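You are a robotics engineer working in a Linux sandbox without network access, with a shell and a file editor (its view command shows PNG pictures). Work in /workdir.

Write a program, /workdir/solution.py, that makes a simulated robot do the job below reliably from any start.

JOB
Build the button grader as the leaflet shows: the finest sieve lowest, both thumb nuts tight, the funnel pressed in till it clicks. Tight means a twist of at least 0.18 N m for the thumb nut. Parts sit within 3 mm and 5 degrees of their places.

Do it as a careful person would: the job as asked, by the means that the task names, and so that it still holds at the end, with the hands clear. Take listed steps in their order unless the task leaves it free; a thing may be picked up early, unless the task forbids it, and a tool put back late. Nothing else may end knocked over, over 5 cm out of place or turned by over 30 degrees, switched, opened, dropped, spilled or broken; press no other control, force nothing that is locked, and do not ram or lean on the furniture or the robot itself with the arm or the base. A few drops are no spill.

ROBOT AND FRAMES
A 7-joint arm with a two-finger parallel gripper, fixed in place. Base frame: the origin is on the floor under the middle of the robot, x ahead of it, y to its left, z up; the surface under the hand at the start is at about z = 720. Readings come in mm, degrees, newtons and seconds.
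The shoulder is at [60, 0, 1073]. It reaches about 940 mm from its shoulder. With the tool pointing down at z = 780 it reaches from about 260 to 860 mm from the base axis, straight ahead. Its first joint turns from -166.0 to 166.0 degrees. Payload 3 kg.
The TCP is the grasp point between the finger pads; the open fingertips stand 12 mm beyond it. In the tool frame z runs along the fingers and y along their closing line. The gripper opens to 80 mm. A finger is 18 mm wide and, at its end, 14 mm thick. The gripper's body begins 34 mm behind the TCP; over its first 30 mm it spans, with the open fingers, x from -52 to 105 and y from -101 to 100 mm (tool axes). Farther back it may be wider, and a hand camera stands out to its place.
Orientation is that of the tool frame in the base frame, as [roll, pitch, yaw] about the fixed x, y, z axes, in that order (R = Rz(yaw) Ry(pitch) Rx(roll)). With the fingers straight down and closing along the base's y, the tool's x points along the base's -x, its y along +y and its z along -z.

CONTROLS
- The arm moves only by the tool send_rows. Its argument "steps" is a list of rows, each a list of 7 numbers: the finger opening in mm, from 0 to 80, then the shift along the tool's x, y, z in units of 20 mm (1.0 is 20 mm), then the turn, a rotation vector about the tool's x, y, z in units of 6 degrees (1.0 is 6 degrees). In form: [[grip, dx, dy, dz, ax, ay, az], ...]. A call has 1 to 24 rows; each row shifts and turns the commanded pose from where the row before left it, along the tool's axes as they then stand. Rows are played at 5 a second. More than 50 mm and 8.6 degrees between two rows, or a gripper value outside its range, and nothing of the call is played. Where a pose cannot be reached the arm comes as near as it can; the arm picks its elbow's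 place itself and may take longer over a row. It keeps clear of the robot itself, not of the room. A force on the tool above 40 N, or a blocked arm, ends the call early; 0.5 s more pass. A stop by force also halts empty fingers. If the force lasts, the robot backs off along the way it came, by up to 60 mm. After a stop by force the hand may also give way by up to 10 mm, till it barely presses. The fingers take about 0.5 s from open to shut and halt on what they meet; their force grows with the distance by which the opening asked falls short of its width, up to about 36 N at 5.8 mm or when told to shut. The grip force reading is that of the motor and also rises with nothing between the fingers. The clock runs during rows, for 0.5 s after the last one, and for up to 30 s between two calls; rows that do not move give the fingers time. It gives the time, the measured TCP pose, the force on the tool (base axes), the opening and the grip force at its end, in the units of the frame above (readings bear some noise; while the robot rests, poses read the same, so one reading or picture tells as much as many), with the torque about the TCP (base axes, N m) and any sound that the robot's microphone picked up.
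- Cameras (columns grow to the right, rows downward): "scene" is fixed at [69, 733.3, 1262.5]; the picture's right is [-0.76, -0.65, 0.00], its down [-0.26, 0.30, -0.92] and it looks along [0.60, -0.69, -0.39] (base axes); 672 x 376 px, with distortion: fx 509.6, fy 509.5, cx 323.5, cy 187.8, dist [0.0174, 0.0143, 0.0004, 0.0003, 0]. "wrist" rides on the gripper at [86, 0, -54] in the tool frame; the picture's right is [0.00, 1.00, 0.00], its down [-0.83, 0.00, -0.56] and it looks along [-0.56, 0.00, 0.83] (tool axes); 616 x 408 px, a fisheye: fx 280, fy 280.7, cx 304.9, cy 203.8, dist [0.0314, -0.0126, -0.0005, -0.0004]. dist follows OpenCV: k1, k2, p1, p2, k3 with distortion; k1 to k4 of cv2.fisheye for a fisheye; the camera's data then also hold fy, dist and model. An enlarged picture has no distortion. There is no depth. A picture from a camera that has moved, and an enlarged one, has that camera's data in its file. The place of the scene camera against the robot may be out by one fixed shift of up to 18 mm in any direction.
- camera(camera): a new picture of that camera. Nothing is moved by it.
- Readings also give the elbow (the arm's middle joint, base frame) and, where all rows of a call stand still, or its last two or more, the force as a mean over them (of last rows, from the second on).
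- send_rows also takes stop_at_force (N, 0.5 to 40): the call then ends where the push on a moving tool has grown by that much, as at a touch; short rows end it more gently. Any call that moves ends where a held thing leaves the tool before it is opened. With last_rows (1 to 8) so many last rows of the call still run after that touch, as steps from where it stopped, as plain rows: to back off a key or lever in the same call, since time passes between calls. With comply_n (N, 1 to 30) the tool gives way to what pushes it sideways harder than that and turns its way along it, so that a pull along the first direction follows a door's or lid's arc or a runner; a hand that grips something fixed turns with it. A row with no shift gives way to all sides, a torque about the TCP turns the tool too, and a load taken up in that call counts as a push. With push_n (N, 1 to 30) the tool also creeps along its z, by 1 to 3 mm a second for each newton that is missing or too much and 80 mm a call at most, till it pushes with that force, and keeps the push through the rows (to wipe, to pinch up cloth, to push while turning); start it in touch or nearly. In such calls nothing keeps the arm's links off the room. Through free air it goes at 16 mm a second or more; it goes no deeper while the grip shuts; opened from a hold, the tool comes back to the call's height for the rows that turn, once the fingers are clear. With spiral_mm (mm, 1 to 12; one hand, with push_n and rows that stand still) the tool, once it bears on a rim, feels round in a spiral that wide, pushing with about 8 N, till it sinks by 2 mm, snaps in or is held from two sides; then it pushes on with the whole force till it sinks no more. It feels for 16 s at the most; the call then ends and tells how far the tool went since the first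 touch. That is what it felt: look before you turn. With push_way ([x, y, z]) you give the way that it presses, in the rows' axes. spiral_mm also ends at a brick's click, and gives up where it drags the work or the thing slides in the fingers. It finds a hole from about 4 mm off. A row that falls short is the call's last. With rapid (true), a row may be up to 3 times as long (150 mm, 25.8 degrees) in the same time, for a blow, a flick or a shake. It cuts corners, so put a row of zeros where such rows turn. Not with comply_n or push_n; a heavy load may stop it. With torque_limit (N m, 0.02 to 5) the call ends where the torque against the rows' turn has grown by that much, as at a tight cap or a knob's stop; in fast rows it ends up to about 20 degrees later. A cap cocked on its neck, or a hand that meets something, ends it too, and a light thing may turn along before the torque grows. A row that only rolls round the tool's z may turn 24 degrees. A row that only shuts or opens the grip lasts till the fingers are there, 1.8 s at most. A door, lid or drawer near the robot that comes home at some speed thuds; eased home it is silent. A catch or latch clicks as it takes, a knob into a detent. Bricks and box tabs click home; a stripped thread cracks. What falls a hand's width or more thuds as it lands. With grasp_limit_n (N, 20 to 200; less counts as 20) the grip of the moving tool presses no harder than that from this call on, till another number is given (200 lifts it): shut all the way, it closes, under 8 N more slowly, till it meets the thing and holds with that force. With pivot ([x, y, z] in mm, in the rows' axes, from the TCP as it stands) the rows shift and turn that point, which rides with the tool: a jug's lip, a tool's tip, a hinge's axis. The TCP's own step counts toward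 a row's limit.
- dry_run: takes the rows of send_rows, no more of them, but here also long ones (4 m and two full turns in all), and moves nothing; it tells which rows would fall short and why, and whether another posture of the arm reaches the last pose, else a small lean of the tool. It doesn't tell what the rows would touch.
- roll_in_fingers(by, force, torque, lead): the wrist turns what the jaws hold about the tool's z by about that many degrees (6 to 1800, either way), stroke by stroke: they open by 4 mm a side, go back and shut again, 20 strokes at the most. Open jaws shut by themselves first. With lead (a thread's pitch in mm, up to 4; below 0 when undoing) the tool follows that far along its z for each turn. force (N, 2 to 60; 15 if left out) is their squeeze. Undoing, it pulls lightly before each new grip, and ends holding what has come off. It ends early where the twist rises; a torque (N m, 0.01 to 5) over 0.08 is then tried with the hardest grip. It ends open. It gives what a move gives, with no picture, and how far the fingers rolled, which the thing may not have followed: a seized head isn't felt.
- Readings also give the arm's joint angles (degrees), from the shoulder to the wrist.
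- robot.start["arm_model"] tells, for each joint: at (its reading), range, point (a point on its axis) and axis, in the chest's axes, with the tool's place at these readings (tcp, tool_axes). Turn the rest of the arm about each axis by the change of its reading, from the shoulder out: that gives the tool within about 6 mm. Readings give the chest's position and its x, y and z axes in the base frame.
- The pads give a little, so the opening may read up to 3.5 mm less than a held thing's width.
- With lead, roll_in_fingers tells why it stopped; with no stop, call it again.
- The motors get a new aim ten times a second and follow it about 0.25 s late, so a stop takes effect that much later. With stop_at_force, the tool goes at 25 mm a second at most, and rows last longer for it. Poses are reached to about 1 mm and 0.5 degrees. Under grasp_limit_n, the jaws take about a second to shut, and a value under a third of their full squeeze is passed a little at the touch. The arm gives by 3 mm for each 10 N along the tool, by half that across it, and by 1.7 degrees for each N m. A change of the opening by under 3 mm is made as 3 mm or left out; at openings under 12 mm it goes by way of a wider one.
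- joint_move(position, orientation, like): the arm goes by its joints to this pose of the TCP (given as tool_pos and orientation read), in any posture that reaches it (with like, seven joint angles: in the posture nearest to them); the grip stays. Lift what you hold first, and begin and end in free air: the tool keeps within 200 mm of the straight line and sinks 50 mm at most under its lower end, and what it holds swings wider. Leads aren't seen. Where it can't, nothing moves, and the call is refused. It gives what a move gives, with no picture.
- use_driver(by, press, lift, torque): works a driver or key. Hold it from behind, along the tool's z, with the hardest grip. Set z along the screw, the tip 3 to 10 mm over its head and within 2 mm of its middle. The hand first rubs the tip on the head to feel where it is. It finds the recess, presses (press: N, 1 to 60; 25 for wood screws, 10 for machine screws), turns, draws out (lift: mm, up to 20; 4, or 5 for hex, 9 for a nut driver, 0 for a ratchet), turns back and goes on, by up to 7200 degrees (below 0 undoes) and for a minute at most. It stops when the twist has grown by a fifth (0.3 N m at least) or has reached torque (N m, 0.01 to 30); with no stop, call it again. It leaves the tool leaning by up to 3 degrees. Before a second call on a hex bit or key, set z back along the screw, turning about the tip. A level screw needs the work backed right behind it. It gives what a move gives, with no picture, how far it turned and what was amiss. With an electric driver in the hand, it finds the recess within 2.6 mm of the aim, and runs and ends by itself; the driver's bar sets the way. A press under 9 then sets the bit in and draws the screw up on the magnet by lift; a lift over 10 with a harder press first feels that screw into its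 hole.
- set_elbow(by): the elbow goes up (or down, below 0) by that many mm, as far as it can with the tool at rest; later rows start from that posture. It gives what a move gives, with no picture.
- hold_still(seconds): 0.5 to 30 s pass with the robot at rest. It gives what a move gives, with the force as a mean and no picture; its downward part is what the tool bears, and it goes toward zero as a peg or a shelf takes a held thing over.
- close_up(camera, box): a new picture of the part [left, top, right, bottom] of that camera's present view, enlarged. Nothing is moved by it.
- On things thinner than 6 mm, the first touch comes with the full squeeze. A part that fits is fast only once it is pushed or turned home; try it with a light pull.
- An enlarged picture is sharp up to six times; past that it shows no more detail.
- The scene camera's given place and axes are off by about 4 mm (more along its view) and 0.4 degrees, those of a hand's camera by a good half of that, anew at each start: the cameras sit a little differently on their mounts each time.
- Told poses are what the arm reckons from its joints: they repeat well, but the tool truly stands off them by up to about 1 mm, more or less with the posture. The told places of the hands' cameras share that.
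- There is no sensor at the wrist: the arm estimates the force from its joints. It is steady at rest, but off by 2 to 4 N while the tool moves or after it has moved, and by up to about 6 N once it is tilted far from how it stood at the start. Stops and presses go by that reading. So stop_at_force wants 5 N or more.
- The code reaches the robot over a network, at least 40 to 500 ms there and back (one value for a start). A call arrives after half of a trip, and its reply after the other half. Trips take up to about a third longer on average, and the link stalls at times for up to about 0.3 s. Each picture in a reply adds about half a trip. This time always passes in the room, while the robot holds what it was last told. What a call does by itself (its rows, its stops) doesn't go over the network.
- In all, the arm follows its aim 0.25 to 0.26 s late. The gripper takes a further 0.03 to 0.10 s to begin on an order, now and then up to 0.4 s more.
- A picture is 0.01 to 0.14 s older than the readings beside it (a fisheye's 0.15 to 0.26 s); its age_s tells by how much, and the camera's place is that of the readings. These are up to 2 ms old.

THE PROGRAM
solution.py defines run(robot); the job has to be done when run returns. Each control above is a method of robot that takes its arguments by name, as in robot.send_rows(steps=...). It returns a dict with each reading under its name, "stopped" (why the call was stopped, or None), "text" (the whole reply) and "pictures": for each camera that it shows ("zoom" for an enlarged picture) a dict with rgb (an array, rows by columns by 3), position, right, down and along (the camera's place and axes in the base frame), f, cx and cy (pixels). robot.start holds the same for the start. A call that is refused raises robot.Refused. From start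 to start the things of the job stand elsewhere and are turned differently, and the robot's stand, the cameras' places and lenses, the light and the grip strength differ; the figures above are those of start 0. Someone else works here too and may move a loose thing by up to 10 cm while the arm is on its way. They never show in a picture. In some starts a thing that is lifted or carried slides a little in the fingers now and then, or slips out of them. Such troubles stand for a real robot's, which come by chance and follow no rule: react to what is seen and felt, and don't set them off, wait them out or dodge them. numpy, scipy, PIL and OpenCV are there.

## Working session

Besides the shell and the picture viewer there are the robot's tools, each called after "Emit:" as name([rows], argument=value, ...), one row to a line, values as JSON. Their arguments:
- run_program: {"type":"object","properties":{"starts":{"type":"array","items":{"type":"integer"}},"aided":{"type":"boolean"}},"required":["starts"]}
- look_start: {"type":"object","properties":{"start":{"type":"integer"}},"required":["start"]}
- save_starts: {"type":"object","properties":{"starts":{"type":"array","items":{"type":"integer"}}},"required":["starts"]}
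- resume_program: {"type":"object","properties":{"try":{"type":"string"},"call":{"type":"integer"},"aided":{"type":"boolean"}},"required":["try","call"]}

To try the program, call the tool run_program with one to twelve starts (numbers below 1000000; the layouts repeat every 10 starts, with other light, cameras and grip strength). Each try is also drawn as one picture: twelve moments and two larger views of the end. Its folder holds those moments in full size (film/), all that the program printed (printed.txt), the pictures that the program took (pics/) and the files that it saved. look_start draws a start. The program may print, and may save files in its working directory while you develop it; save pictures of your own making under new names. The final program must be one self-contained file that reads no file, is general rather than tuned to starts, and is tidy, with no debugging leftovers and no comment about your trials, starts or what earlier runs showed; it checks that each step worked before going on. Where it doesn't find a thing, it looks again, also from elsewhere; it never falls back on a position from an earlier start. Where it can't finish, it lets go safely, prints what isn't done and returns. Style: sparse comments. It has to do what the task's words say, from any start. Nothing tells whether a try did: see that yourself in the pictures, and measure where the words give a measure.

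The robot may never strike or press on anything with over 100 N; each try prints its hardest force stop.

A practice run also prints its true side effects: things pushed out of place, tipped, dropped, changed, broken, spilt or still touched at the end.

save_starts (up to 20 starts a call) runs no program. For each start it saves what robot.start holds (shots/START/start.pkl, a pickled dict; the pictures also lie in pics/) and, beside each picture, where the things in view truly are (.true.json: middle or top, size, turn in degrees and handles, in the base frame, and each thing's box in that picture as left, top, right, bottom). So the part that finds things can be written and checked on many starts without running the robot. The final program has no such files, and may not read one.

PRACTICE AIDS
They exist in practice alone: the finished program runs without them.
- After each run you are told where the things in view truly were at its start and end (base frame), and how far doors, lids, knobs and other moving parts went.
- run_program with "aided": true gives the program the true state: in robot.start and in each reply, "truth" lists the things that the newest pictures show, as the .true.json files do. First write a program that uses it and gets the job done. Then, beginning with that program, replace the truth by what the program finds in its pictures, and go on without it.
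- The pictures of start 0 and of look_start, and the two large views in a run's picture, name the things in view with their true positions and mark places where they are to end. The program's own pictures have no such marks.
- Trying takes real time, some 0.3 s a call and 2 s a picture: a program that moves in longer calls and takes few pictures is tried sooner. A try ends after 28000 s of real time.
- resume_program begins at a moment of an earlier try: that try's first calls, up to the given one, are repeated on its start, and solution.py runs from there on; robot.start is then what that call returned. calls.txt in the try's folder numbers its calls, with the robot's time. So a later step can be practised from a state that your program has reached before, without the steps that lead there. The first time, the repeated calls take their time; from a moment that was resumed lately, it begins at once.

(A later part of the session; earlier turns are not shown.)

View /workdir/runs/027_start68/film.png

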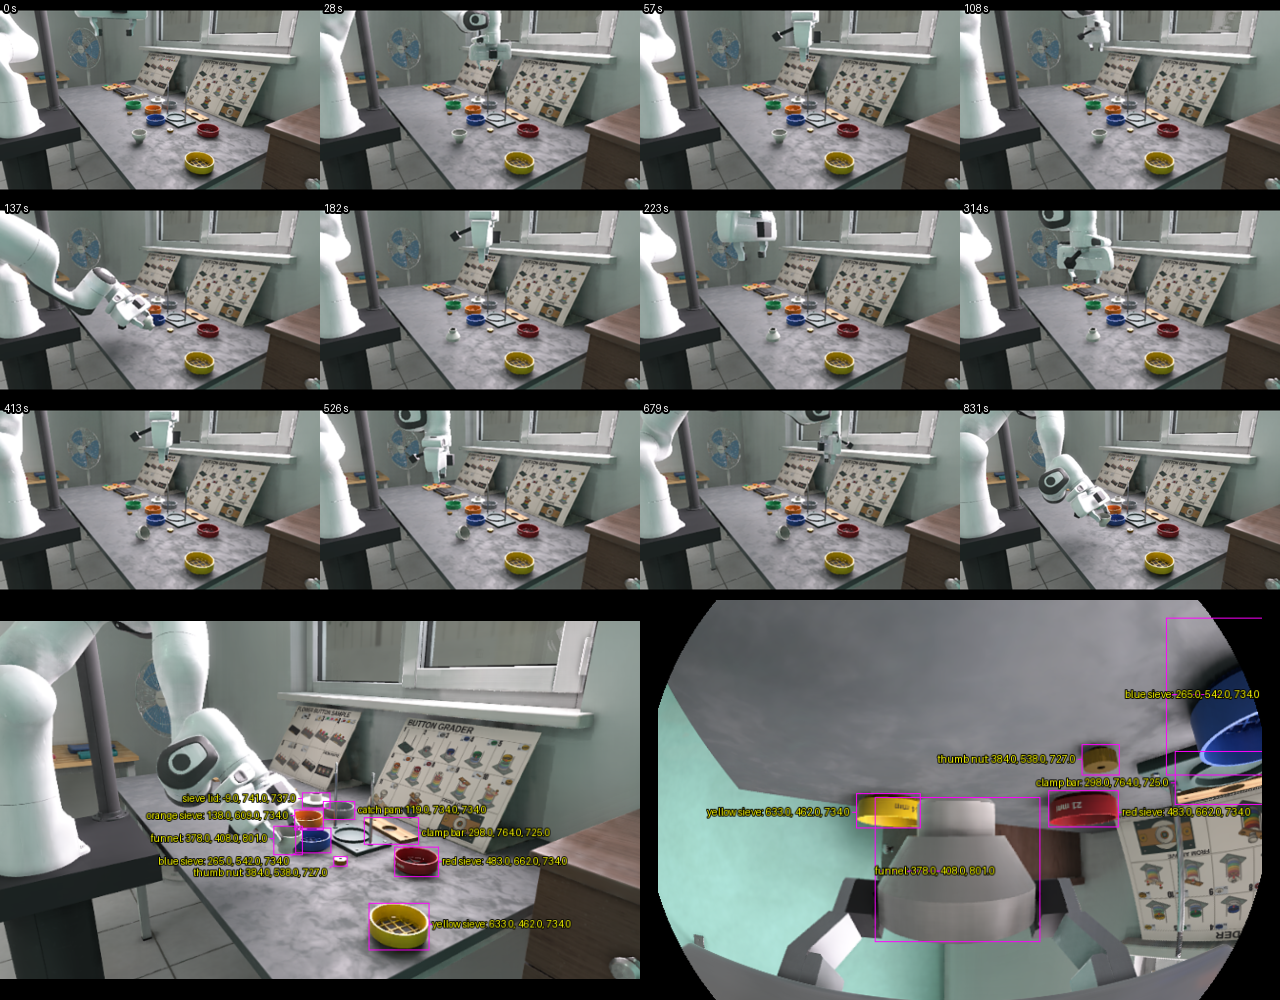

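```bash
cd /workdir && wc -l src/*.py && cat src/a_head.py src/b_vision.py
```

```text
  181 src/a_head.py
  302 src/b_vision.py
  242 src/c_motion.py
  223 src/d_bench.py
  126 src/e_plan.py
  266 src/f_job.py
 1340 total
"""Builds the button grader: pan, five sieves, lid, clamp bar, two thumb nuts, funnel.

Lengths are in mm and angles in degrees. A part's frame has its origin in the middle of
its underside and z along its axis.
"""
from contextlib import suppress
from dataclasses import dataclass, field
from functools import cache, cached_property, partial
from itertools import product

import cv2
import numpy as np
from scipy import ndimage
from scipy.optimize import linear_sum_assignment
from scipy.spatial import Delaunay, cKDTree
from scipy.spatial.transform import Rotation

TABLE = 720.0
UP = np.array([0.0, 0.0, 1.0])
SHOULDER = np.array([60.0, 0.0, 1073.0])
ROD_OFFSET, ROD_TOP, PLATE_TOP = 68.0, 184.0, 12.0
STACK_PITCH, BAR_SEAT, NUT_SEAT, FUNNEL_SEAT = 22.0, 156.5, 166.5, 165.0
THREAD_LENGTH, THREAD_LEAD = 5.5, 1.0
WALL_RADIUS = 43.4
RINGS = ("catch pan", "blue sieve", "green sieve", "yellow sieve", "orange sieve", "red sieve")
HUES = {"blue sieve": 222, "green sieve": 145, "yellow sieve": 48, "orange sieve": 24, "red sieve": 356}
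NUTS = ("first thumb nut", "second thumb nut")
ORDER = RINGS + ("sieve lid", "clamp bar") + NUTS + ("funnel",)


class Failed(Exception):
    """A step that did not work."""


# ---------------------------------------------------------------- geometry

def heading(angle):
    a = np.radians(angle)
    return np.stack([np.cos(a), np.sin(a), np.zeros_like(a)], axis=-1)


def azimuth(v):
    return np.degrees(np.arctan2(v[..., 1], v[..., 0]))


def zenith(v):
    return np.degrees(np.arccos(np.clip(v[..., 2], -1, 1)))


def wrap(angle, period=360.0):
    return (angle + period / 2) % period - period / 2


def unit(v):
    return v / (np.linalg.norm(v, axis=-1, keepdims=True) + 1e-12)


def turn(vector):
    return Rotation.from_rotvec(vector, degrees=True).as_matrix()


def rotvec(matrix):
    return Rotation.from_matrix(matrix).as_rotvec(degrees=True)


def flat(v):
    return np.asarray(v, float) * [1, 1, 0]


@dataclass
class Pose:
    p: np.ndarray
    R: np.ndarray = field(default_factory=lambda: np.eye(3))

    def __matmul__(self, other):
        return Pose(self.p + self.R @ other.p, self.R @ other.R)

    def inverse(self):
        return Pose(-self.R.T @ self.p, self.R.T)

    def points(self, local):
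        return np.asarray(local, float) @ self.R.T + self.p

    def shifted(self, by):
        return Pose(self.p + by, self.R)

    @property
    def yaw(self):
        return azimuth(self.R[:, 0])

    @property
    def tilt(self):
        return zenith(self.R[:, 2])


def upright(xy, height=0.0, yaw=0.0):
    return Pose(np.array([xy[0], xy[1], TABLE + height]), turn(UP * yaw))


def pointing_down(yaw, pitch=0.0):
    """Tool axes with x towards yaw, leaning by pitch about the closing line."""
    yaw, pitch = np.broadcast_arrays(np.asarray(yaw, float), np.asarray(pitch, float))
    angles = np.stack([np.full(yaw.shape, 180.0), -pitch, yaw], axis=-1)
    return Rotation.from_euler("xyz", angles, degrees=True).as_matrix()


@dataclass
class Shape:
    """The edges of a part as a camera sees them."""
    radius: float
    height: float
    circles: tuple          # x, radius, z
    slab: tuple = ()        # half length, half width, z
    rods: tuple = ()        # x, radius, lowest z, highest z
    profile: tuple = ()     # radius, z of a turned part's outside, for views from the side or from below
    bore: float = 0.0       # its radius at the underside
    toppled: tuple = ()     # the tilts at which it may come to rest

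    def rims(self, circles=()):
        points, tangents = [], []
        for x, radius, z in (*self.circles, *circles):
            a = np.linspace(0, 360, int(np.clip(2.2 * radius, 16, 72)), endpoint=False)
            points.append(heading(a) * radius + [x, 0, z])
            tangents.append(heading(a + 90))
        if self.slab:
            for k in range(4):
                along, out = self.slab[k % 2], self.slab[1 - k % 2]
                s = np.linspace(4 - along, along - 4, int(along / 2.5))[:, None]
                points.append(heading(90.0 * k) * s + heading(90.0 * k + 90) * out + UP * self.slab[2])
                tangents.append(heading(90.0 * k) + 0 * s)
        return np.vstack(points), np.vstack(tangents)

    def edges(self, eye):
        if not self.profile or zenith(unit(eye - UP * self.height)) < 68:
            lines = [silhouette(eye, (radius, low), (radius, high), x) for x, radius, low, high in self.rods]
            return tuple(np.vstack(a) for a in zip(self.rims(), *lines))
        lines = [silhouette(eye, a, b) for a, b in zip(self.profile, self.profile[1:]) if b[1] > a[1] + 1]
        rims = self.rims([(0, radius, z) for radius, z in ((self.bore, 0), *self.profile[:-1])])
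        points, tangents = (np.vstack(a) for a in zip(rims, *lines))
        rays = points[:, None] + unit(eye - points)[:, None] * np.linspace(1, 2 * self.radius, 20)[:, None]
        outside = np.interp(rays[..., 2], *np.transpose(self.profile)[::-1], left=0, right=0)
        seen = (np.linalg.norm(rays[..., :2], axis=-1) > outside - 0.2).all(axis=1)
        return points[seen], tangents[seen]

    @cached_property
    def hull(self):
        points = self.rims([(0, radius, z) for radius, z in self.profile])[0]
        return points if self.profile else np.vstack([points, flat(points)])

    def resting(self, R, lift=0.0):
        """The pose with these axes whose lowest point is at height lift."""
        return Pose(UP * (lift - (self.hull @ R[2]).min()), R)


def silhouette(eye, low, high, x=0.0):
    """Points and tangents of the two outlines of a cone between two pairs of radius and height."""
    centre, slope = np.array([x, 0.0, 0.0]), (high[0] - low[0]) / (high[1] - low[1])
    cosine = (low[0] + slope * (eye[2] - low[1])) / np.linalg.norm(flat(eye - centre))
    sides = heading(azimuth(eye - centre) + np.degrees(np.arccos(np.clip(cosine, -1, 1))) * np.array([-1, 1]))
    steps = np.linspace(low, high, int(np.clip((high[1] - low[1]) / 3, 4, 24)) * (abs(cosine) < 1))
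    points = centre + sides[:, None] * steps[:, :1] + UP * steps[:, 1:]
    return points.reshape(-1, 3), np.repeat(unit(sides * slope + UP), len(steps), axis=0)


SHAPES = {
    "base": Shape(100, 18, ((0, 47, 18), (0, 42, 18)), (84.1, 54.3, 10.6),
                  ((-ROD_OFFSET, 3.35, 25, 155), (ROD_OFFSET, 3.35, 25, 155))),
    "ring": Shape(45, 28, ((0, 45, 28), (0, 41.85, 28))),
    "lid": Shape(45, 34, ((0, 45, 11), (0, 18, 34), (0, 15.3, 34))),
    "bar": Shape(86, 10, ((0, 19.5, 10), (-ROD_OFFSET, 4.3, 10), (ROD_OFFSET, 4.3, 10)), (82.1, 27.1, 10)),
    "nut": Shape(13.5, 14, ((0, 13.2, 14), (0, 3.1, 14)), bore=3.1, toppled=(90, 180),
                 profile=((8, 0), (8, 4), (13.2, 4), (13.2, 14))),
    "funnel": Shape(29, 43, ((0, 29, 43), (0, 26.7, 43)), bore=11.8, toppled=(64, 180),
                    profile=((14.5, 0), (14.5, 13), (18, 13), (29, 31), (29, 43))),
}


def kind_of(name):
    return "ring" if name in RINGS else name.split()[-1]


# ---------------------------------------------------------------- pictures

def finger_balls(opening):
    """Spheres (x, y, z, radius) that cover both fingers, in tool axes."""
    one = [(x, y, z, 5.0) for x in (-4.5, 4.5) for y in (4.5, 9.5) for z in (7.0, 0.0)]
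    one += [(0, 9, -6, 10.0), (0, 17, -16, 11.0), (0, 22, -27, 12.0)]
    one = np.array(one) + np.multiply.outer(opening, [[0, 0.5, 0, 0]])
    return np.concatenate([one, one * [1, -1, 1, 1]], axis=-2)


class View:
    """A picture of the hand camera. mount is the shared correction of that camera's place."""

    def __init__(self, picture, tool, opening, mount):
        self.rgb, self.tool, self.mount = picture["rgb"], tool, mount
        self.told_position = np.array(picture["position"], float)
        u, _, vt = np.linalg.svd(np.array([picture[k] for k in ("right", "down", "along")], float))
        self.told_axes = u @ vt
        self.f = np.array([picture["f"], picture.get("fy", picture["f"])])
        self.centre = np.array([picture["cx"], picture["cy"]])
        self.fisheye = np.array(picture["dist"]) if picture.get("model") == "fisheye" else None
        self.tone = cv2.GaussianBlur(np.sqrt(self.rgb.astype(np.float32) + 8) * 16, (0, 0), 0.8)
        self.open = self.unblocked(opening)

    def camera(self, change=0.0):
        mount = self.mount + change
        return self.told_position + mount[:3] @ self.told_axes, turn(mount[3:]) @ self.told_axes

    def bend(self, angle):
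        return 1 + sum(k * angle ** (2 * i + 2) for i, k in enumerate(self.fisheye))

    def project(self, points, change=0.0):
        position, axes = self.camera(change)
        c = (points - position) @ axes.T
        if self.fisheye is None:
            return c[..., :2] / np.maximum(c[..., 2:], 1e-3) * self.f + self.centre
        off_axis = np.linalg.norm(c[..., :2], axis=-1, keepdims=True) + 1e-9
        angle = np.minimum(np.arctan2(off_axis, c[..., 2:]), 1.4)
        return c[..., :2] / off_axis * angle * self.bend(angle) * self.f + self.centre

    def rays(self, pixels):
        x = (pixels - self.centre) / self.f
        if self.fisheye is not None:
            angle = seen = np.linalg.norm(x, axis=-1, keepdims=True) + 1e-9
            for _ in range(5):
                angle = seen / self.bend(angle)
            x = x / seen * np.tan(np.minimum(angle, 1.5))
        return unit(np.concatenate([x, np.ones_like(x[..., :1])], axis=-1)) @ self.camera()[1]

    def grid(self, step=1):
        rows, columns = np.mgrid[:self.rgb.shape[0]:step, :self.rgb.shape[1]:step]
        return np.stack([columns, rows], axis=-1).astype(float)

    def unblocked(self, opening):
        """1 where the picture shows the room rather than the hand or the lens's rim."""
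        rays = self.rays(self.grid(2))
        position, axes = self.camera()
        free = rays @ axes[2] > np.cos(1.07)
        rays, eye = rays @ self.tool.R, self.tool.inverse().points(position)
        free &= rays[..., 2] > -0.36 * rays[..., 0]
        for ball in finger_balls(opening):
            to_ball = ball[:3] - eye
            free &= rays @ unit(to_ball) < np.sqrt(1 - (ball[3] + 0.8) ** 2 / (to_ball @ to_ball))
        free = cv2.resize(free.astype(np.float32), self.rgb.shape[1::-1], interpolation=cv2.INTER_NEAREST)
        return cv2.erode(free, np.ones((5, 5)), borderValue=0)

    def colours(self, points):
        pixels = self.project(points)[None]
        return sample(self.rgb, pixels)[0][sample(self.open, pixels)[0] > 0.9].astype(float)


def sample(image, pixels, method=cv2.INTER_LINEAR):
    return cv2.remap(image, np.clip(pixels, -9, 9999).astype(np.float32), None, method)


class Chart:
    """Edge directions on level planes round a point, pooled over several views."""

    def __init__(self, views, centre, reach, step):
        self.views, self.step, self.layers = views, step, {}
        self.size = 8 * int(np.ceil(reach / step / 4))
        self.origin = np.array(centre[:2]) - (self.size - 1) * step / 2
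        xy = self.origin + np.dstack(np.indices((self.size, self.size))[::-1]) * step
        self.floor = np.dstack([xy, np.full(xy.shape[:2], TABLE)])

    def cells(self, points):
        return (np.asarray(points)[..., :2] - self.origin) / self.step

    def rectified(self, view, z):
        """The view as it would lie on the plane at height z, and its weight there."""
        s = (np.arange(-1, self.size // 8 + 1) * 8 + 3.5) * self.step
        points = np.stack(np.meshgrid(s + self.origin[0], s + self.origin[1], [TABLE + z]), axis=-1)[:, :, 0]
        to_eye = view.camera()[0] - points
        sharpness = view.f[0] * to_eye[..., 2] / (to_eye ** 2).sum(axis=-1) * self.step
        coarse = np.dstack([view.project(points).clip(-2000, 3000), np.minimum(sharpness, 1) ** 2])
        fine = cv2.resize(coarse.astype(np.float32), None, fx=8, fy=8)[8:-8, 8:-8]
        blur = 0.4 * sharpness.max()
        tone = cv2.GaussianBlur(view.tone, (0, 0), blur) if blur > 0.6 else view.tone
        return sample(tone, fine[..., :2]), (sample(view.open, fine[..., :2]) > 0.99) * fine[..., 2]

    def layer(self, z):
        if z not in self.layers:
            total, weights = 0, 1e-3
            for view in self.views:
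                image, weight = self.rectified(view, z)
                gx, gy = (cv2.Sobel(image, -1, *d, scale=1 / 8) for d in ((1, 0), (0, 1)))
                xx, yy, xy = (gx * gx).sum(axis=2), (gy * gy).sum(axis=2), (gx * gy).sum(axis=2)
                total = total + (xx - yy + 2j * xy) * (weight / (xx + yy + 30))
                weights = weights + weight
            self.layers[z] = total / weights
        return self.layers[z]

    def match(self, points, tangents, xy):
        """How well the edges agree with the chart when shifted to each of the places xy."""
        normals = -np.exp(-2j * np.radians(azimuth(tangents)))
        cells = np.rint(self.cells(xy[:, None] + points[:, :2])).astype(int).clip(0, self.size - 1)
        return (self.layer(points[0, 2])[cells[..., 1], cells[..., 0]] * normals).real.mean(axis=1)

    def roundness(self, radius, z):
        half = int(radius / self.step) + 2
        y, x = np.mgrid[-half:half + 1, -half:half + 1]
        band = np.maximum(0, 1 - abs(np.hypot(x, y) - radius / self.step))
        kernel = band / band.sum() * np.exp(2j * np.arctan2(y, x))
        return sum(cv2.filter2D(np.float32(part(self.layer(z))), -1, np.float32(part(kernel)))
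                   for part in (np.real, np.imag)).clip(0.01)

    def find(self, kind, count):
        """The best places for a kind of part on the table, as (score, pose)."""
        shape = SHAPES[kind]
        circles = [(radius, z) for x, radius, z in shape.circles if x == 0]
        score = np.prod([self.roundness(*circle) for circle in circles], axis=0) ** (1 / len(circles))
        peaks = np.argwhere(score == ndimage.maximum_filter(score, int(circles[0][0] / self.step)))
        peaks = peaks[np.argsort(-score[tuple(peaks.T)])[:count * (6 if shape.slab else 1)]]
        found = []
        for row, column in peaks:
            xy, yaw, value = self.floor[row, column, :2], 0.0, score[row, column]
            if shape.slab:
                near = xy + np.mgrid[-2:3, -2:3].reshape(2, -1).T * self.step
                outline = Shape(0, 0, (), shape.slab).rims()
                table = np.array([self.match(*(a @ R.T for a in outline), near)
                                  for R in turn(np.arange(0, 180, 1.5)[:, None] * UP)])
                i, j = np.unravel_index(table.argmax(), table.shape)
                xy, yaw, value = near[j], 1.5 * i, np.cbrt(value * max(table.max(), 0) ** 2)
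            found.append((float(value), upright(xy, 0, yaw)))
        return sorted(found, key=lambda item: -item[0])[:count]

    def outlines(self):
        """How clearly the views agree on an edge, at any height near the table."""
        return np.max([abs(self.layer(z)) for z in (4, 14, 24)], axis=0)

    def hunt(self, shape, rests, allowed):
        """Puts a part at its best place in the allowed cells for each way it may rest; the likeliest first."""
        found = []
        for rest in rests:
            points, tangents = shape.edges(1000 * rest.R[2])
            some = slice(None, None, max(1, len(points) // 30))
            points, normals = rest.points(points[some]), -((tangents[some] @ rest.R.T) @ [1, -1j, 0]) ** 2
            score = sum(np.roll((self.layer(2 * round(point[2] / 2)) * np.complex64(normal)).real,
                                -np.rint(point[1::-1] / self.step).astype(int), (0, 1))
                        for point, normal in zip(points, normals)) * allowed / abs(normals).sum()
            cell = np.unravel_index(score.argmax(), score.shape)
            found.append((score[cell], Pose(self.floor[cell] + rest.p, rest.R)))
        return [pose for _, pose in sorted(found, key=lambda item: -item[0])]


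class EdgeFit:
    """Lays a shape's edges on the edges in pictures, by moving its pose and the camera's mount.

    spread is the doubt about the pose: shifts along and turns about its own axes, through pivot.
    """

    def __init__(self, views, shape, pose, spread, pivot=(0, 0, 0), mount_spread=(0,) * 6):
        self.views, self.shape, self.start = views, shape, pose
        self.pivot = np.array(pivot, float)
        self.spread = np.r_[spread, mount_spread].astype(float)
        self.free = np.flatnonzero(self.spread)
        self.random = np.random.default_rng(0)

    def expand(self, x):
        change = np.zeros(12)
        change[self.free] = x * self.spread[self.free]
        R = turn(change[3:6])
        return self.start @ Pose(self.pivot + change[:3] - R @ self.pivot, R), change[6:]

    def probe(self, x, scale):
        """Edge strengths along the normals of the shape's edges, and how these move with x."""
        pose, mount = self.expand(x)
        nudged = [self.expand(x + 0.01 * e) for e in np.eye(len(x))]
        rows = []
        for view in self.views:
            points, tangents = self.shape.edges(pose.inverse().points(view.camera(mount)[0]))
            pixels = view.project(pose.points(points), mount)
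            seen = sample(view.open, pixels[None])[0] > 0.9
            points, tangents, pixels = points[seen], tangents[seen], pixels[seen]
            along = unit(view.project(pose.points(points + 0.1 * tangents), mount) - pixels)
            normal = along[:, ::-1] * [1, -1]
            slopes = [((view.project(p.points(points), m) - pixels) * normal).sum(axis=1) for p, m in nudged]
            rows.append((view, pixels, along, normal, np.stack(slopes, axis=1) * 100))
        slopes = np.vstack([row[-1] for row in rows])
        if len(slopes) < 20:
            raise Failed("the part is out of sight")
        typical = scale * np.median(np.linalg.norm(slopes, axis=1))
        width = int(np.clip(3.5 * typical, 4, 90))
        offsets = np.arange(-width - 0.5, width + 0.6, 0.5)[:, None]
        strengths = []
        for view, pixels, along, normal, _ in rows:
            if len(pixels):
                line = pixels[:, None] + normal[:, None] * offsets
                strips = [sample(view.tone, line + k * along[:, None], cv2.INTER_CUBIC) for k in (-2, 0, 2)]
                mean = sum(strips) / 3
                across = np.linalg.norm(mean[:, 2:] - mean[:, :-2], axis=2)
                lengthwise = np.linalg.norm(strips[2] - strips[0], axis=2)[:, 1:-1] / 4
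                strengths.append(np.maximum(across - lengthwise, 0) * sample(view.open, line[:, 1:-1]))
        g = np.vstack(strengths)
        peak = np.zeros_like(g)
        peak[:, 1:-1] = (g[:, 1:-1] > g[:, :-2]) & (g[:, 1:-1] >= g[:, 2:])
        return slopes, g, peak * g ** 2 / (g ** 2 + 36), width, typical

    def search(self, x, scale, count):
        """Good places near x, found by drawing many and breeding the best."""
        slopes, _, peaks, width, typical = self.probe(x, scale)
        sigma = 2 * max(0.7, typical / 5)
        table = np.minimum(ndimage.gaussian_filter1d(peaks, sigma, axis=1) * sigma * 2.5,
                           ndimage.maximum_filter1d(peaks, int(6 * sigma), axis=1))
        table[:, [0, -1]] = 0
        rows = np.arange(len(slopes))

        def value(steps):
            index = np.rint(2 * (steps @ slopes.T + width)).astype(int).clip(0, 2 * width * 2)
            return table[rows, index].mean(axis=1) - 0.003 * ((x + steps) ** 2).sum(axis=1)

        steps = self.random.normal(size=(min(4000, 150 * 2 ** len(x)), len(x))) * scale
        for narrowing in (0.3, 0.15):
            best = steps[np.argsort(-value(steps))[:10 * count]]
            brood = best[:, None] + self.random.normal(size=(len(best), 40, len(x))) * scale * narrowing
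            brood[:, 0] = best
            steps = brood[np.arange(len(best)), value(brood.reshape(-1, len(x))).reshape(len(best), -1).argmax(1)]
        chosen = []
        for step in steps[np.argsort(-value(steps))]:
            if len(chosen) < count and all(abs(slopes @ (step - c)).mean() > sigma / 2 for c in chosen):
                chosen.append(step)
        return [x + step for step in chosen], typical

    def polish(self, x):
        for tolerance in (1.5, 1.0, 0.7, 0.7):
            slopes, g, peaks, width, _ = self.probe(x, 0.0)
            offsets, rows = np.arange(g.shape[1]) / 2 - width, np.arange(len(g))
            i = (peaks / (1 + (offsets / tolerance) ** 2)).argmax(axis=1).clip(1, g.shape[1] - 2)
            a, b, c = g[rows, i - 1], g[rows, i], g[rows, i + 1]
            miss = offsets[i] + np.clip(0.25 * (a - c) / np.minimum(a - 2 * b + c, -1e-6), -0.3, 0.3)
            weight = peaks[rows, i] / (1 + (miss / tolerance) ** 2) ** 2
            x = x + np.linalg.solve(slopes.T @ (slopes * weight[:, None]) + np.eye(len(x)),
                                    slopes.T @ (weight * miss) - x)
        return float(np.mean(peaks[rows, i] * np.exp(-0.5 * miss ** 2))), x

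    def solve(self):
        """Returns the share of edges that were met, the pose and the change of the mount."""
        zero = np.zeros(len(self.free))
        guesses, first = self.search(zero, 1.0, 5)
        results = []
        for x in guesses + [zero]:
            scale = 0.3
            while first * scale > 0.8:
                x, scale = self.search(x, scale, 1)[0][0], scale * 0.35
            results.append(self.polish(x))
        score, x = max(results, key=lambda r: r[0] - 0.002 * r[1] @ r[1])
        return (score, *self.expand(x))


def fit(views, kind, pose, spread, pivot=(0, 0, 0)):
    try:
        return EdgeFit(views, SHAPES[kind], pose, spread, pivot).solve()[:2]
    except Failed:
        return 0.0, pose


def depth_points(a, b):
    """Points of the room that two nearby views agree on."""
    def local(image):
        return cv2.blur(image, (9, 9))

    def detail(image):
        return image - local(image)

    eye, rays = a.camera()[0], a.rays(a.grid(4))
    first, second = (detail(view.tone.mean(axis=2)) for view in (a, b))
    nearness = np.linspace(1 / 900, 1 / 170, 90)
    agreement = []
    for n in nearness:
        pixels = cv2.resize(b.project(eye + rays / n).astype(np.float32), None, fx=4, fy=4)
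        pixels = np.roll(pixels, (-1, -1), (0, 1)) / 2 + np.roll(pixels, (-2, -2), (0, 1)) / 2
        other = sample(second, pixels)
        score = local(first * other) / np.sqrt((local(first ** 2) + 0.5) * (local(other ** 2) + 0.5))
        agreement.append((score * local(a.open * sample(b.open, pixels)))[::4, ::4])
    agreement = np.array(agreement)
    best, score = agreement.argmax(axis=0), agreement.max(axis=0)
    rivals = np.where(abs(np.arange(len(nearness))[:, None, None] - best) > 4, agreement, -1).max(axis=0)
    sure = (score > 0.75) & (score > rivals + 0.25) & (best > 0) & (best < len(nearness) - 1)
    sure &= abs(best - ndimage.median_filter(best, 3)) <= 1
    before, after = (np.take_along_axis(agreement, (best + k).clip(0, len(nearness) - 1)[None], 0)[0] for k in (-1, 1))
    peak = best + 0.5 * (before - after) / np.minimum(before + after - 2 * score, -1e-3)
    return eye + rays[sure] / np.interp(peak[sure], np.arange(len(nearness)), nearness)[:, None]
```

```bash
cd /workdir && cat src/c_motion.py src/d_bench.py
```

```text
# ---------------------------------------------------------------- the arm and the room it needs

def ball_row(a, b, radius, count):
    return np.c_[np.linspace(a, b, count), np.full(count, radius)]


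FOREARM_BALLS = np.vstack([ball_row((0, -10, 0), (0, 82, 0), 51.5, 6), ball_row((0, 82, -40), (0, 60, -200), 40, 5),
                           ball_row((0, 20, -220), (0, 0, -320), 60, 3)])
WRIST_BALLS = np.vstack([ball_row((-88, 0, -45), (-88, 0, 72), 49, 6), ball_row((-30, 0, -5), (-60, 0, -15), 52, 2)])
HAND_BALLS = np.vstack([ball_row((0, -80, -55), (0, 80, -55), 23, 13), ball_row((0, -80, -90), (0, 85, -90), 26, 9),
                        ball_row((40, -40, -128), (54, -54, -128), 27, 2), ball_row((40, 0, -95), (75, 0, -80), 10, 4),
                        ball_row((91, 0, -62), (91, 0, -76), 20, 2), ball_row((-38, -8, -64), (-38, 8, -64), 19, 2),
                        ball_row((-38, -8, -88), (-38, 8, -88), 19, 2), ball_row((-15, -56, -96), (-15, 56, -96), 18, 7),
                        ball_row((15, -56, -96), (15, 56, -96), 18, 7)])
UPPER_ARM, FOREARM, LONGEST_REACH = 326.6, 392.8, 715.5
ROLL_RANGE, MAST_AZIMUTH = (-200.0, 110.0), 143.0


def arm_balls(p, R, opening):
    """Spheres round the fingers, hand, wrist and forearm at n tool poses, and the reach left over."""
    z = R[..., 2]
    flange = p - 207 * z
    back = inward = unit(flat(SHOULDER - flange))
    for _ in range(3):
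        lead = back + 0.15 * inward
        offset = unit(lead - (lead * z).sum(axis=-1, keepdims=True) * z)
        wrist = flange + 88 * offset
        reach = np.linalg.norm(SHOULDER - wrist, axis=-1)
        corner = (FOREARM ** 2 + reach ** 2 - UPPER_ARM ** 2) / (2 * FOREARM * reach)
        slope = np.arcsin((SHOULDER - wrist)[:, 2] / reach) + np.arccos(corner.clip(-1, 1)) + np.radians(12.1)
        back = unit(flat(SHOULDER - wrist)) * np.cos(slope)[:, None] + UP * np.sin(slope)[:, None]
    side = np.cross(z, offset)
    links = ((p, R, finger_balls(opening + 0 * reach)), (p, R, HAND_BALLS[None]),
             (wrist, np.stack([offset, side, z], axis=-1), WRIST_BALLS[None]),
             (wrist, np.stack([np.cross(back, side), side, -back], axis=-1), FOREARM_BALLS[None]))
    centres = [origin[:, None] + balls[..., :3] @ axes.swapaxes(1, 2) for origin, axes, balls in links]
    return np.hstack(centres), np.hstack([balls[0, :, 3] for _, _, balls in links]), LONGEST_REACH - reach


def polar(p, R):
    """Tool poses as azimuth, radius and height about the shoulder, two angles of lean, and roll."""
    angle = azimuth(p - SHOULDER)
    local = turn(-angle[..., None] * UP) @ R
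    axis = np.cross(-UP, local[..., 2])
    lean = unit(axis) * zenith(-local[..., 2])[..., None]
    roll = wrap(210 - azimuth((turn(-lean) @ local)[..., 0])) - 30
    return np.stack([angle, np.linalg.norm(flat(p - SHOULDER), axis=-1), p[..., 2], lean[..., 0], lean[..., 1], roll], -1)


def from_polar(c):
    c = np.asarray(c, float)
    p = flat(SHOULDER) + heading(c[..., 0]) * c[..., 1:2] + UP * c[..., 2:3]
    return p, turn(c[..., :1] * UP) @ turn(c[..., 3:] * [1, 1, 0]) @ pointing_down(180 - c[..., 5])


def eased(count):
    """Fractions of a way that start and end gently."""
    steps = np.minimum(np.minimum(np.arange(count) + 1, count - np.arange(count)), 3)
    return np.cumsum(steps) / steps.sum()


def swing(start, goal, pace=42):
    """Tool poses from start to goal round the shoulder, one for each row."""
    a, b = polar(start.p, start.R), polar(goal.p, goal.R)
    change = b - a
    way = np.linalg.norm([np.radians(change[0]) * max(a[1], b[1]), change[1], change[2]])
    angle = abs(change[0] - change[5]) + np.linalg.norm(change[3:5])
    return from_polar(a + eased(int(max(way / pace, angle / pace * 5.6)) + 3)[:, None] * change)


class Room:
    """What stands on and round the table: upright blocks with round corners, and loose points."""

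    def __init__(self, blocks, cloud=None):
        self.blocks, self.cloud = blocks, cloud

    def gaps(self, centres, radii):
        gap = np.full(centres.shape[:-1], 99.0)
        for pose, half, corner, top in self.blocks:
            local = (centres - pose.p)[..., :2] @ turn(UP * pose.yaw)[:2, :2]
            beside = np.linalg.norm(np.maximum(abs(local) - half, 0), axis=-1) - corner
            gap = np.minimum(gap, np.hypot(np.maximum(beside, 0), np.maximum(centres[..., 2] - pose.p[2] - top, 0)))
        if self.cloud is not None:
            gap = np.minimum(gap, self.cloud.query(centres, distance_upper_bound=99)[0])
        return gap - radii

    def clearance(self, p, R, opening, load=None):
        """The least gap that the arm leaves at each pose; below zero where it can't be there."""
        centres, radii, spare = arm_balls(p, R, opening)
        gaps, fingers = self.gaps(centres, radii), len(finger_balls(0))
        over_table = centres[..., 2] - TABLE - radii
        gaps[:, :fingers] = np.where(over_table > 1, 2 * gaps - 2, -9)[:, :fingers]
        gaps[:, fingers:] = np.minimum(gaps, 1.5 * over_table)[:, fingers:]
        least = gaps.min(axis=1)
        if load is not None:
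            least = np.minimum(least, self.gaps(p[:, None] + load @ R.swapaxes(1, 2), 0).min(axis=1))
        return np.where(spare > 0, least, -99.0)


class Arm:
    def __init__(self, robot):
        self.robot, self.state = robot, robot.start
        self.opening, self.mount = float(min(80, round(self.width))), np.zeros(6)
        self.clicks = 0

    @property
    def pose(self):
        R = Rotation.from_euler("xyz", self.state["orientation"], degrees=True).as_matrix()
        return Pose(np.array(self.state["tool_pos"], float), R)

    @property
    def width(self):
        return self.state["gripper_width"]

    def call(self, control, **arguments):
        """Runs a control and returns why it stopped, if it did."""
        try:
            self.state = getattr(self.robot, control)(**arguments)
        except self.robot.Refused as refusal:
            raise Failed(f"{control} was refused: {refusal}") from None
        heard = [line for line in self.state["text"].splitlines() if line.startswith("heard")]
        self.clicks += any(sound in line for line in heard for sound in ("snap", "click"))
        if "held thing left" in (self.state["stopped"] or ""):
            raise Failed("it slipped out of the fingers")
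        return self.state["stopped"]

    def follow(self, path, **options):
        while path:
            rows, here = [], self.pose
            while path and len(rows) < 24:
                step = here.inverse() @ path[0]
                share = 1 / max(1, np.linalg.norm(step.p) / 48, np.linalg.norm(rotvec(step.R)) / 8.3)
                shift, spin = step.p * share, rotvec(step.R) * share
                rows.append([self.opening, *(shift / 20).tolist(), *(spin / 6).tolist()])
                here, path = here @ Pose(shift, turn(spin)), path[int(share == 1):]
            if self.call("send_rows", steps=rows, **options):
                return self.state["stopped"]
        return None

    def line(self, goal, pace, **options):
        """Goes straight to goal, by pace mm in each row."""
        start = self.pose
        shift, spin = goal.p - start.p, rotvec(goal.R @ start.R.T)
        count = int(max(np.linalg.norm(shift) / pace, np.linalg.norm(spin) / 6)) + 1
        shares = eased(count + 2) if pace > 20 and count > 1 else np.arange(1, count + 1) / count
        return self.follow([Pose(start.p + s * shift, turn(s * spin) @ start.R) for s in shares], **options)

    def move(self, goal, tolerance=3.0, pace=35):
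        """Goes straight to goal through free air and makes sure of getting there."""
        for attempt in range(4):
            miss = self.pose.inverse() @ goal
            if np.linalg.norm(miss.p) < tolerance and np.linalg.norm(rotvec(miss.R)) < 0.7 * tolerance:
                return
            if self.line(goal, pace):
                raise Failed(f"the arm stopped: {self.state['stopped']}")
        if np.linalg.norm(self.pose.p - goal.p) > tolerance + 3:
            raise Failed("the arm fell short")

    def feel(self, goal, beyond=0.0, slack=1.5):
        """Goes down to goal, and a little beyond, unless it meets something. Returns how far above goal it ends."""
        for attempt in range(4):
            height = self.pose.p[2]
            self.line(goal.shifted(-UP * beyond), 8, stop_at_force=7)
            if self.pose.p[2] < goal.p[2] + slack or self.pose.p[2] > height - 1:
                break
        return self.pose.p[2] - goal.p[2]

    def rise(self, by):
        self.move(self.pose.shifted(UP * by), tolerance=5.0, pace=18)

    def travel(self, goal, room, load=None, careful=False):
        """Rises as far as the room needs, swings over and comes down on goal."""
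        start, options = self.pose, []
        for height in min(start.p[2], goal.p[2]) + np.arange(0, 420, 20):
            ends = [end.shifted(UP * max(0, height - end.p[2])) for end in (start, goal)]
            p, R = swing(*ends, pace=42 if load is None else 28)
            options.append((min(room.clearance(p, R, self.opening, load).min(), 25), -height, ends[0], p, R))
            if options[-1][0] == 25:
                break
        _, _, top, p, R = max(options, key=lambda option: option[:2])
        self.move(top, tolerance=8.0)
        if self.follow([Pose(*pose) for pose in zip(p, R)]):
            raise Failed(f"the arm stopped: {self.state['stopped']}")
        if careful:
            self.straighten()
            if self.feel(goal, slack=4.0) > 4:
                raise Failed("the hand met something on its way down")
        self.move(goal)
        self.straighten()

    def move_joints(self, place, like):
        """Goes by the joints to a polar pose, elbow up; False where the arm finds no way."""
        p, R = from_polar(place)
        angles = Rotation.from_matrix(R).as_euler("xyz", degrees=True)
        try:
            self.call("joint_move", position=p.tolist(), orientation=angles.tolist(),
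                      like=[float(a) for a in (place[0], like[0], 0, like[1], 0, like[2], place[5])])
        except Failed:
            return False
        return True

    def straighten(self):
        """Brings the elbow over the line from shoulder to hand, as arm_balls takes it to be."""
        joints = self.state["joint angles"]
        if abs(joints[2]) > 7 and not self.move_joints(polar(self.pose.p, self.pose.R), joints[1::2]):
            self.call("set_elbow", by=100)

    def leave_start(self, place):
        if self.move_joints(place, (0, 115, 65)):
            return
        here = polar(self.pose.p, self.pose.R)
        if here[0] > MAST_AZIMUTH - 30:
            # The forearm lies behind the pedestal's mast: back off, fold up and pass inside it.
            for angle, radius, z in ((max(here[0], MAST_AZIMUTH + 3), 540, here[2]), (174, 500, 1180),
                                     (176, 300, 1350), (176, 110, 1450)):
                self.follow([Pose(*pose) for pose in zip(*swing(self.pose, Pose(*from_polar([angle, radius, z, 0, 0, 90]))))])
                for _ in range(2):
                    self.call("set_elbow", by=200)
            self.move_joints([min(place[0], 80), 110, 1450, 0, 0, 90], (-45, 95, 130))
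            self.move_joints(place, (0, 115, 65))

    def grip(self, opening):
        self.opening = float(opening)
        self.call("send_rows", steps=[[self.opening, 0, 0, 0, 0, 0, 0]] * 2)

    def look(self):
        self.call("hold_still", seconds=0.5)
        return View(self.robot.camera(camera="wrist")["pictures"]["wrist"], self.pose, self.width, self.mount)

    def zoom(self, view, point, size):
        """An enlarged picture of what lies round a point in view, in a list; empty if that is out of sight."""
        limits = np.array(view.rgb.shape[1::-1])
        middle = view.project(point)
        half = np.clip(view.f[0] * size / np.linalg.norm(point - view.camera()[0]) / 2, 40, 190)
        if (middle < 10).any() or (middle > limits - 10).any():
            return []
        middle = middle.clip(half, limits - half)
        box = np.r_[middle - half, middle + half].astype(int).tolist()
        picture = self.robot.close_up(camera="wrist", box=box)["pictures"]["zoom"]
        return [View(picture, self.pose, self.width, self.mount)]


# ---------------------------------------------------------------- what is where

FOOTPRINTS = {  # half sides, corner radius, top
    "base": (((84.1, 54.3), 0, PLATE_TOP),),
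    "ring": (((0, 0), 45, 28),),
    "lid": (((0, 0), 45, 11), ((0, 0), 18, 34)),
    "bar": (((82, 27), 0, 10),),
    "nut": (((0, 0), 13.3, 14),),
    "funnel": (((0, 0), 29, 43),),
}


def footprints(things):
    return Room([(pose, *block) for name, pose in things.items() for block in FOOTPRINTS[kind_of(name)]])


def ring_colour(views, pose):
    """Hue and saturation of a ring's wall, against the table beside it."""
    circle = heading(np.arange(0.0, 360, 10))
    wall = np.vstack([circle * WALL_RADIUS + UP * z for z in (12, 18, 24)])
    own, table = (np.median(np.vstack([view.colours(pose.points(points)) for view in views]), axis=0) + 1
                  for points in (wall, np.vstack([circle * 62, circle * 75])))
    balanced = own / table
    return cv2.cvtColor(np.float32([[balanced / balanced.max()]]), cv2.COLOR_RGB2HSV)[0, 0, :2]


def colour_misfit(name, hue, saturation):
    if name not in HUES:
        return 100 * max(0, saturation - 0.15)
    return abs(wrap(hue - HUES[name])) + 150 * max(0, 0.45 - saturation)


class Bench:
    """The table with the base, the loose parts and the parts already seated."""

    def __init__(self, arm):
        self.arm, self.base, self.cloud, self.hull = arm, None, None, None
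        self.loose, self.seated, self.first_views, self.first_places = {}, {}, [], {}

    def seat(self, name):
        if name in NUTS:
            return self.base @ Pose(np.array([ROD_OFFSET * (2 * NUTS.index(name) - 1), 0, NUT_SEAT]))
        height = {"clamp bar": BAR_SEAT, "funnel": FUNNEL_SEAT}.get(name, PLATE_TOP + STACK_PITCH * ORDER.index(name))
        return self.base.shifted(UP * height)

    def room(self, things):
        """The room with the base, the surroundings and these parts, given by name and pose."""
        rods = [(self.base @ Pose(np.array([x, 0, 0])), (0, 0), 3.4, ROD_TOP) for x in (-ROD_OFFSET, ROD_OFFSET)]
        return Room(footprints({"base": self.base, **things}).blocks + rods, self.cloud)

    def room_now(self, without=None):
        return self.room({name: pose for name, pose in {**self.loose, **self.seated}.items() if name != without})

    def room_then(self, name):
        """The room as it will be when it is this part's turn."""
        turn_of = ORDER.index
        later = {other: pose for other, pose in self.loose.items() if turn_of(other) > turn_of(name)}
        return self.room({**later, **{other: self.seat(other) for other in ORDER[:turn_of(name)]}})

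    def travel(self, goal, load=None, careful=False):
        room = self.room_now() if self.base else Room([])
        room.blocks.append((upright((0, 0)), (2000, 2000), 0, 45 if self.base else 290))
        self.arm.travel(goal, room, load, careful)

    def look_from(self, angle, radius, z, roll=0):
        self.travel(Pose(*from_polar([angle, radius, z, 0, 0, roll])))
        return self.arm.look()

    def look_round(self, point, size):
        """Close views of a point from three sides."""
        views, (angle, radius, z) = [], polar(point, pointing_down(0))[:3]
        for roll in (0, 90, -90):
            p, R = from_polar([angle, np.clip(radius - 20, 330, 740), max(975, z + 150), 0, 0, roll])
            self.travel(Pose(p + 50 * R[:, 0], R))
            view = self.arm.look()
            views += [view, *self.arm.zoom(view, point, size)]
        return views

    def find_base(self):
        """Sweeps the room, beginning where the fixed camera aims."""
        scene = self.arm.robot.start["pictures"]["scene"]
        eye, along = np.array(scene["position"]), np.array(scene["along"])
        aim = azimuth(eye + along * (TABLE - eye[2]) / along[2] - SHOULDER)
        for swept in (0, -35, 35, -70, 70, -110, 110):
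            angle = float(np.clip(aim + swept, -110, 85))
            if swept == 0:
                self.arm.leave_start([angle - 12, 560, 1090, 0, 0, 0])
            views = [self.look_from(angle + side, 560, 1090) for side in (-12, 12)]
            places = Chart(views, SHOULDER + 650 * heading(angle), 480, 1.5).find("base", 3)
            fits = [(rough + score, pose) for rough, place in places
                    for score, pose in [fit(views, "base", place, (2, 2, 2, 0, 0, 1.5))]]
            score, pose = max(fits, key=lambda item: item[0])
            close = self.measure_base(upright(pose.p, 0, pose.yaw)) if score > 0.8 else []
            if close:
                return views + [view for view in close if view.fisheye is not None]
        raise Failed("the base is nowhere to be seen")

    def measure_base(self, guess):
        """Measures the base and how the camera sits on the hand. Returns the views; none where it isn't there."""
        self.base = guess
        views = self.look_round(guess.p + UP * 40, 260)
        score, pose, mount = EdgeFit(views, SHAPES["base"], guess, (3, 3, 0, 0, 0, 1.5),
                                     mount_spread=(2, 2, 2, 0.3, 0.3, 0.3)).solve()
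        if score < 0.45:
            self.base = None
            return []
        self.base = pose
        self.arm.mount += mount
        return views

    def survey(self):
        views = self.find_base()
        angle = azimuth(self.base.p - SHOULDER)
        pairs = [[self.look_from(min(angle + side, 100) + step, 600, 1050) for step in (-2.5, 2.5)] for side in (-24, 0, 24)]
        self.first_views = self.search(views + sum(pairs, []))
        self.first_places = dict(self.loose)
        if len(self.loose) < len(ORDER) / 2:
            raise Failed("most parts are nowhere to be seen")
        self.hull = Delaunay([pose.p[:2] for pose in [self.base, *self.loose.values()]])
        self.map_surroundings([depth_points(*pair) for pair in pairs])

    def map_surroundings(self, clouds):
        """Keeps what two pairs of views saw standing clear of the table, other than the kit."""
        points = np.vstack([cloud[cKDTree(np.vstack(clouds[:i] + clouds[i + 1:])).query(cloud)[0] < 15]
                            for i, cloud in enumerate(clouds)])
        _, cell, counts = np.unique(points[:, :2] // 14, axis=0, return_inverse=True, return_counts=True)
        tops = np.array([np.median(points[cell.ravel() == i], axis=0) for i in np.flatnonzero(counts >= 2)]).reshape(-1, 3)
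        tops = tops[(tops[:, 2] > TABLE + 22) & (self.room_now().gaps(flat(tops), 0) > 18)]
        columns = [top - UP * drop for top in tops for drop in np.arange(0, top[2] - TABLE, 12)]
        self.cloud = cKDTree(columns) if columns else None

    def search(self, views=()):
        """Finds the parts that stand on the table, looking from more places while one is missing. Returns the views."""
        angle, views = azimuth(self.base.p - SHOULDER), list(views)
        wanted = [name for name in ORDER if name not in self.seated]
        rounds = [[(side, 600, 1050, 0) for side in (-24, 0, 24)] + [(10, 470, 1070, 0), (-10, 470, 1070, 0)],
                  [(-40, 500, 1070, 0), (-12, 700, 1010, -80), (0, 740, 1010, -175), (12, 700, 1010, 80), (40, 500, 1070, 0)]]
        for stations in ([[]] if views else []) + rounds:
            views += [self.look_from(min(angle + side, 105), *rest) for side, *rest in stations]
            self.loose = self.identify(views, wanted)
            if len(self.loose) == len(wanted):
                break
        return views

    def identify(self, views, wanted):
        chart, found = Chart(views, self.base.p, 540, 1.25), {}

        def sightings(kind, count, least):
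            return [pose for score, pose in chart.find(kind, count) if score > least
                    and self.room({**found, **self.seated}).gaps(pose.p, 0) > 5]

        for kind in ("lid", "bar", "funnel"):
            names = [name for name in wanted if kind_of(name) == kind]
            found.update(zip(names, sightings(kind, 2, 0.52) if names else ()))
        names = [name for name in wanted if name in RINGS]
        rings = sightings("ring", len(names) + 2, 0.55)[:len(names)] if names else []
        if rings:
            colours = [ring_colour(views, pose) for pose in rings]
            misfit = np.array([[colour_misfit(name, *colour) for colour in colours] for name in names])
            found.update((names[i], rings[j]) for i, j in zip(*linear_sum_assignment(misfit ** 2)) if misfit[i, j] < 30)
        found.update(zip([name for name in wanted if name in NUTS], sightings("nut", 5, 0.6)))
        return found

    def next_part(self):
        return next((name for name in ORDER if name not in self.seated), None)

    def on_seat(self, name, pose):
        miss = self.seat(name).inverse() @ pose
        # A nut on its rod is never pulled at: it may be on the thread.
        level = name in NUTS or (abs(miss.p[2]) < 2.5 and miss.tilt < 3)
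        return level and np.linalg.norm(miss.p[:2]) < 4.5

    def novelties(self, views, size):
        """Places on the table with outlines that are new since the survey and belong to no known part."""
        old, new = (Chart(some, self.base.p, 520, 1.5) for some in (self.first_views, views))
        before = cv2.dilate(old.outlines() * (footprints(self.first_places).gaps(old.floor, 0) > 12), np.ones((5, 5)))
        seen = np.minimum(*(sum(chart.rectified(view, 14)[1] for view in chart.views) for chart in (old, new)))
        free = Room(self.room_now().blocks).gaps(new.floor, 0) > 12
        change = np.maximum(new.outlines() - 1.5 * before - 0.25, 0) * free * np.minimum(seen, 1)
        change = ndimage.gaussian_filter(change, min(size, 35) / 1.5)
        peaks = (change == ndimage.maximum_filter(change, 55)) & (change > 0.01)
        return new.floor[peaks][np.argsort(-change[peaks])]

    def suspects(self, name, views):
        """Places where a part that fell may lie."""
        if name in self.loose:
            yield self.loose.pop(name).p
        places = list(self.novelties(views, SHAPES[kind_of(name)].radius)[:4])
        yield from places[:1] + [self.seat(name).p] * (name == self.next_part()) + places[1:] + [self.base.p]

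    def examine(self, name, place, views):
        """The best score and pose for a part that lies in any way near a place."""
        kind, shape = kind_of(name), SHAPES[kind_of(name)]
        chart = Chart(views, place, shape.radius + 70, np.clip(shape.radius / 22, 0.8, 2.5))
        known = [pose.points(UP * SHAPES[kind_of(other)].height) for other, pose in {**self.loose, **self.seated}.items()]
        known = cKDTree([self.base.p + UP * SHAPES["base"].height, *known])
        allowed = known.query(chart.floor + UP * (place[2] - TABLE + shape.height))[0] > 12
        random, guesses = np.random.default_rng(0), []
        for tilt in (0, *shape.toppled):
            angles = random.uniform(0, 360, (120 if tilt else int(40 * shape.radius), 3))
            angles[:, 1] = tilt or random.normal(0, 16, len(angles))
            rests = [shape.resting(R, place[2] - TABLE + max(0, random.uniform(-50, 30)))
                     for R in Rotation.from_euler("zyz", angles, degrees=True).as_matrix()]
            guesses += chart.hunt(shape, rests, allowed)[:4 if tilt else 8]
        found = [(0.0, None)]
        for guess in guesses:
            score, pose = fit(views, kind, guess, (2, 2, 2, 4, 4, 2 * (kind == "bar")), UP * shape.height)
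            gap = pose.points(shape.hull)[:, 2].min() - TABLE
            if score > 0.38 and known.query(pose.points(UP * shape.height))[0] > 10:
                if name not in RINGS or colour_misfit(name, *ring_colour(views, pose)) < 30:
                    found.append((score + 0.05 * min(0, gap + 1), pose.shifted(-UP * gap * (gap < 3))))
        return max(found, key=lambda item: item[0])

    def locate(self, name, views):
        """The pose of a part however it lies, measured from close by; None where it isn't found."""
        found = [(0.0, None)]
        for place in self.suspects(name, views):
            found.append(self.examine(name, place, self.look_round(place + UP * 15, 2 * SHAPES[kind_of(name)].radius + 90)))
            if found[-1][0] > 0.5:
                break
        return max(found, key=lambda item: item[0])[1]
```

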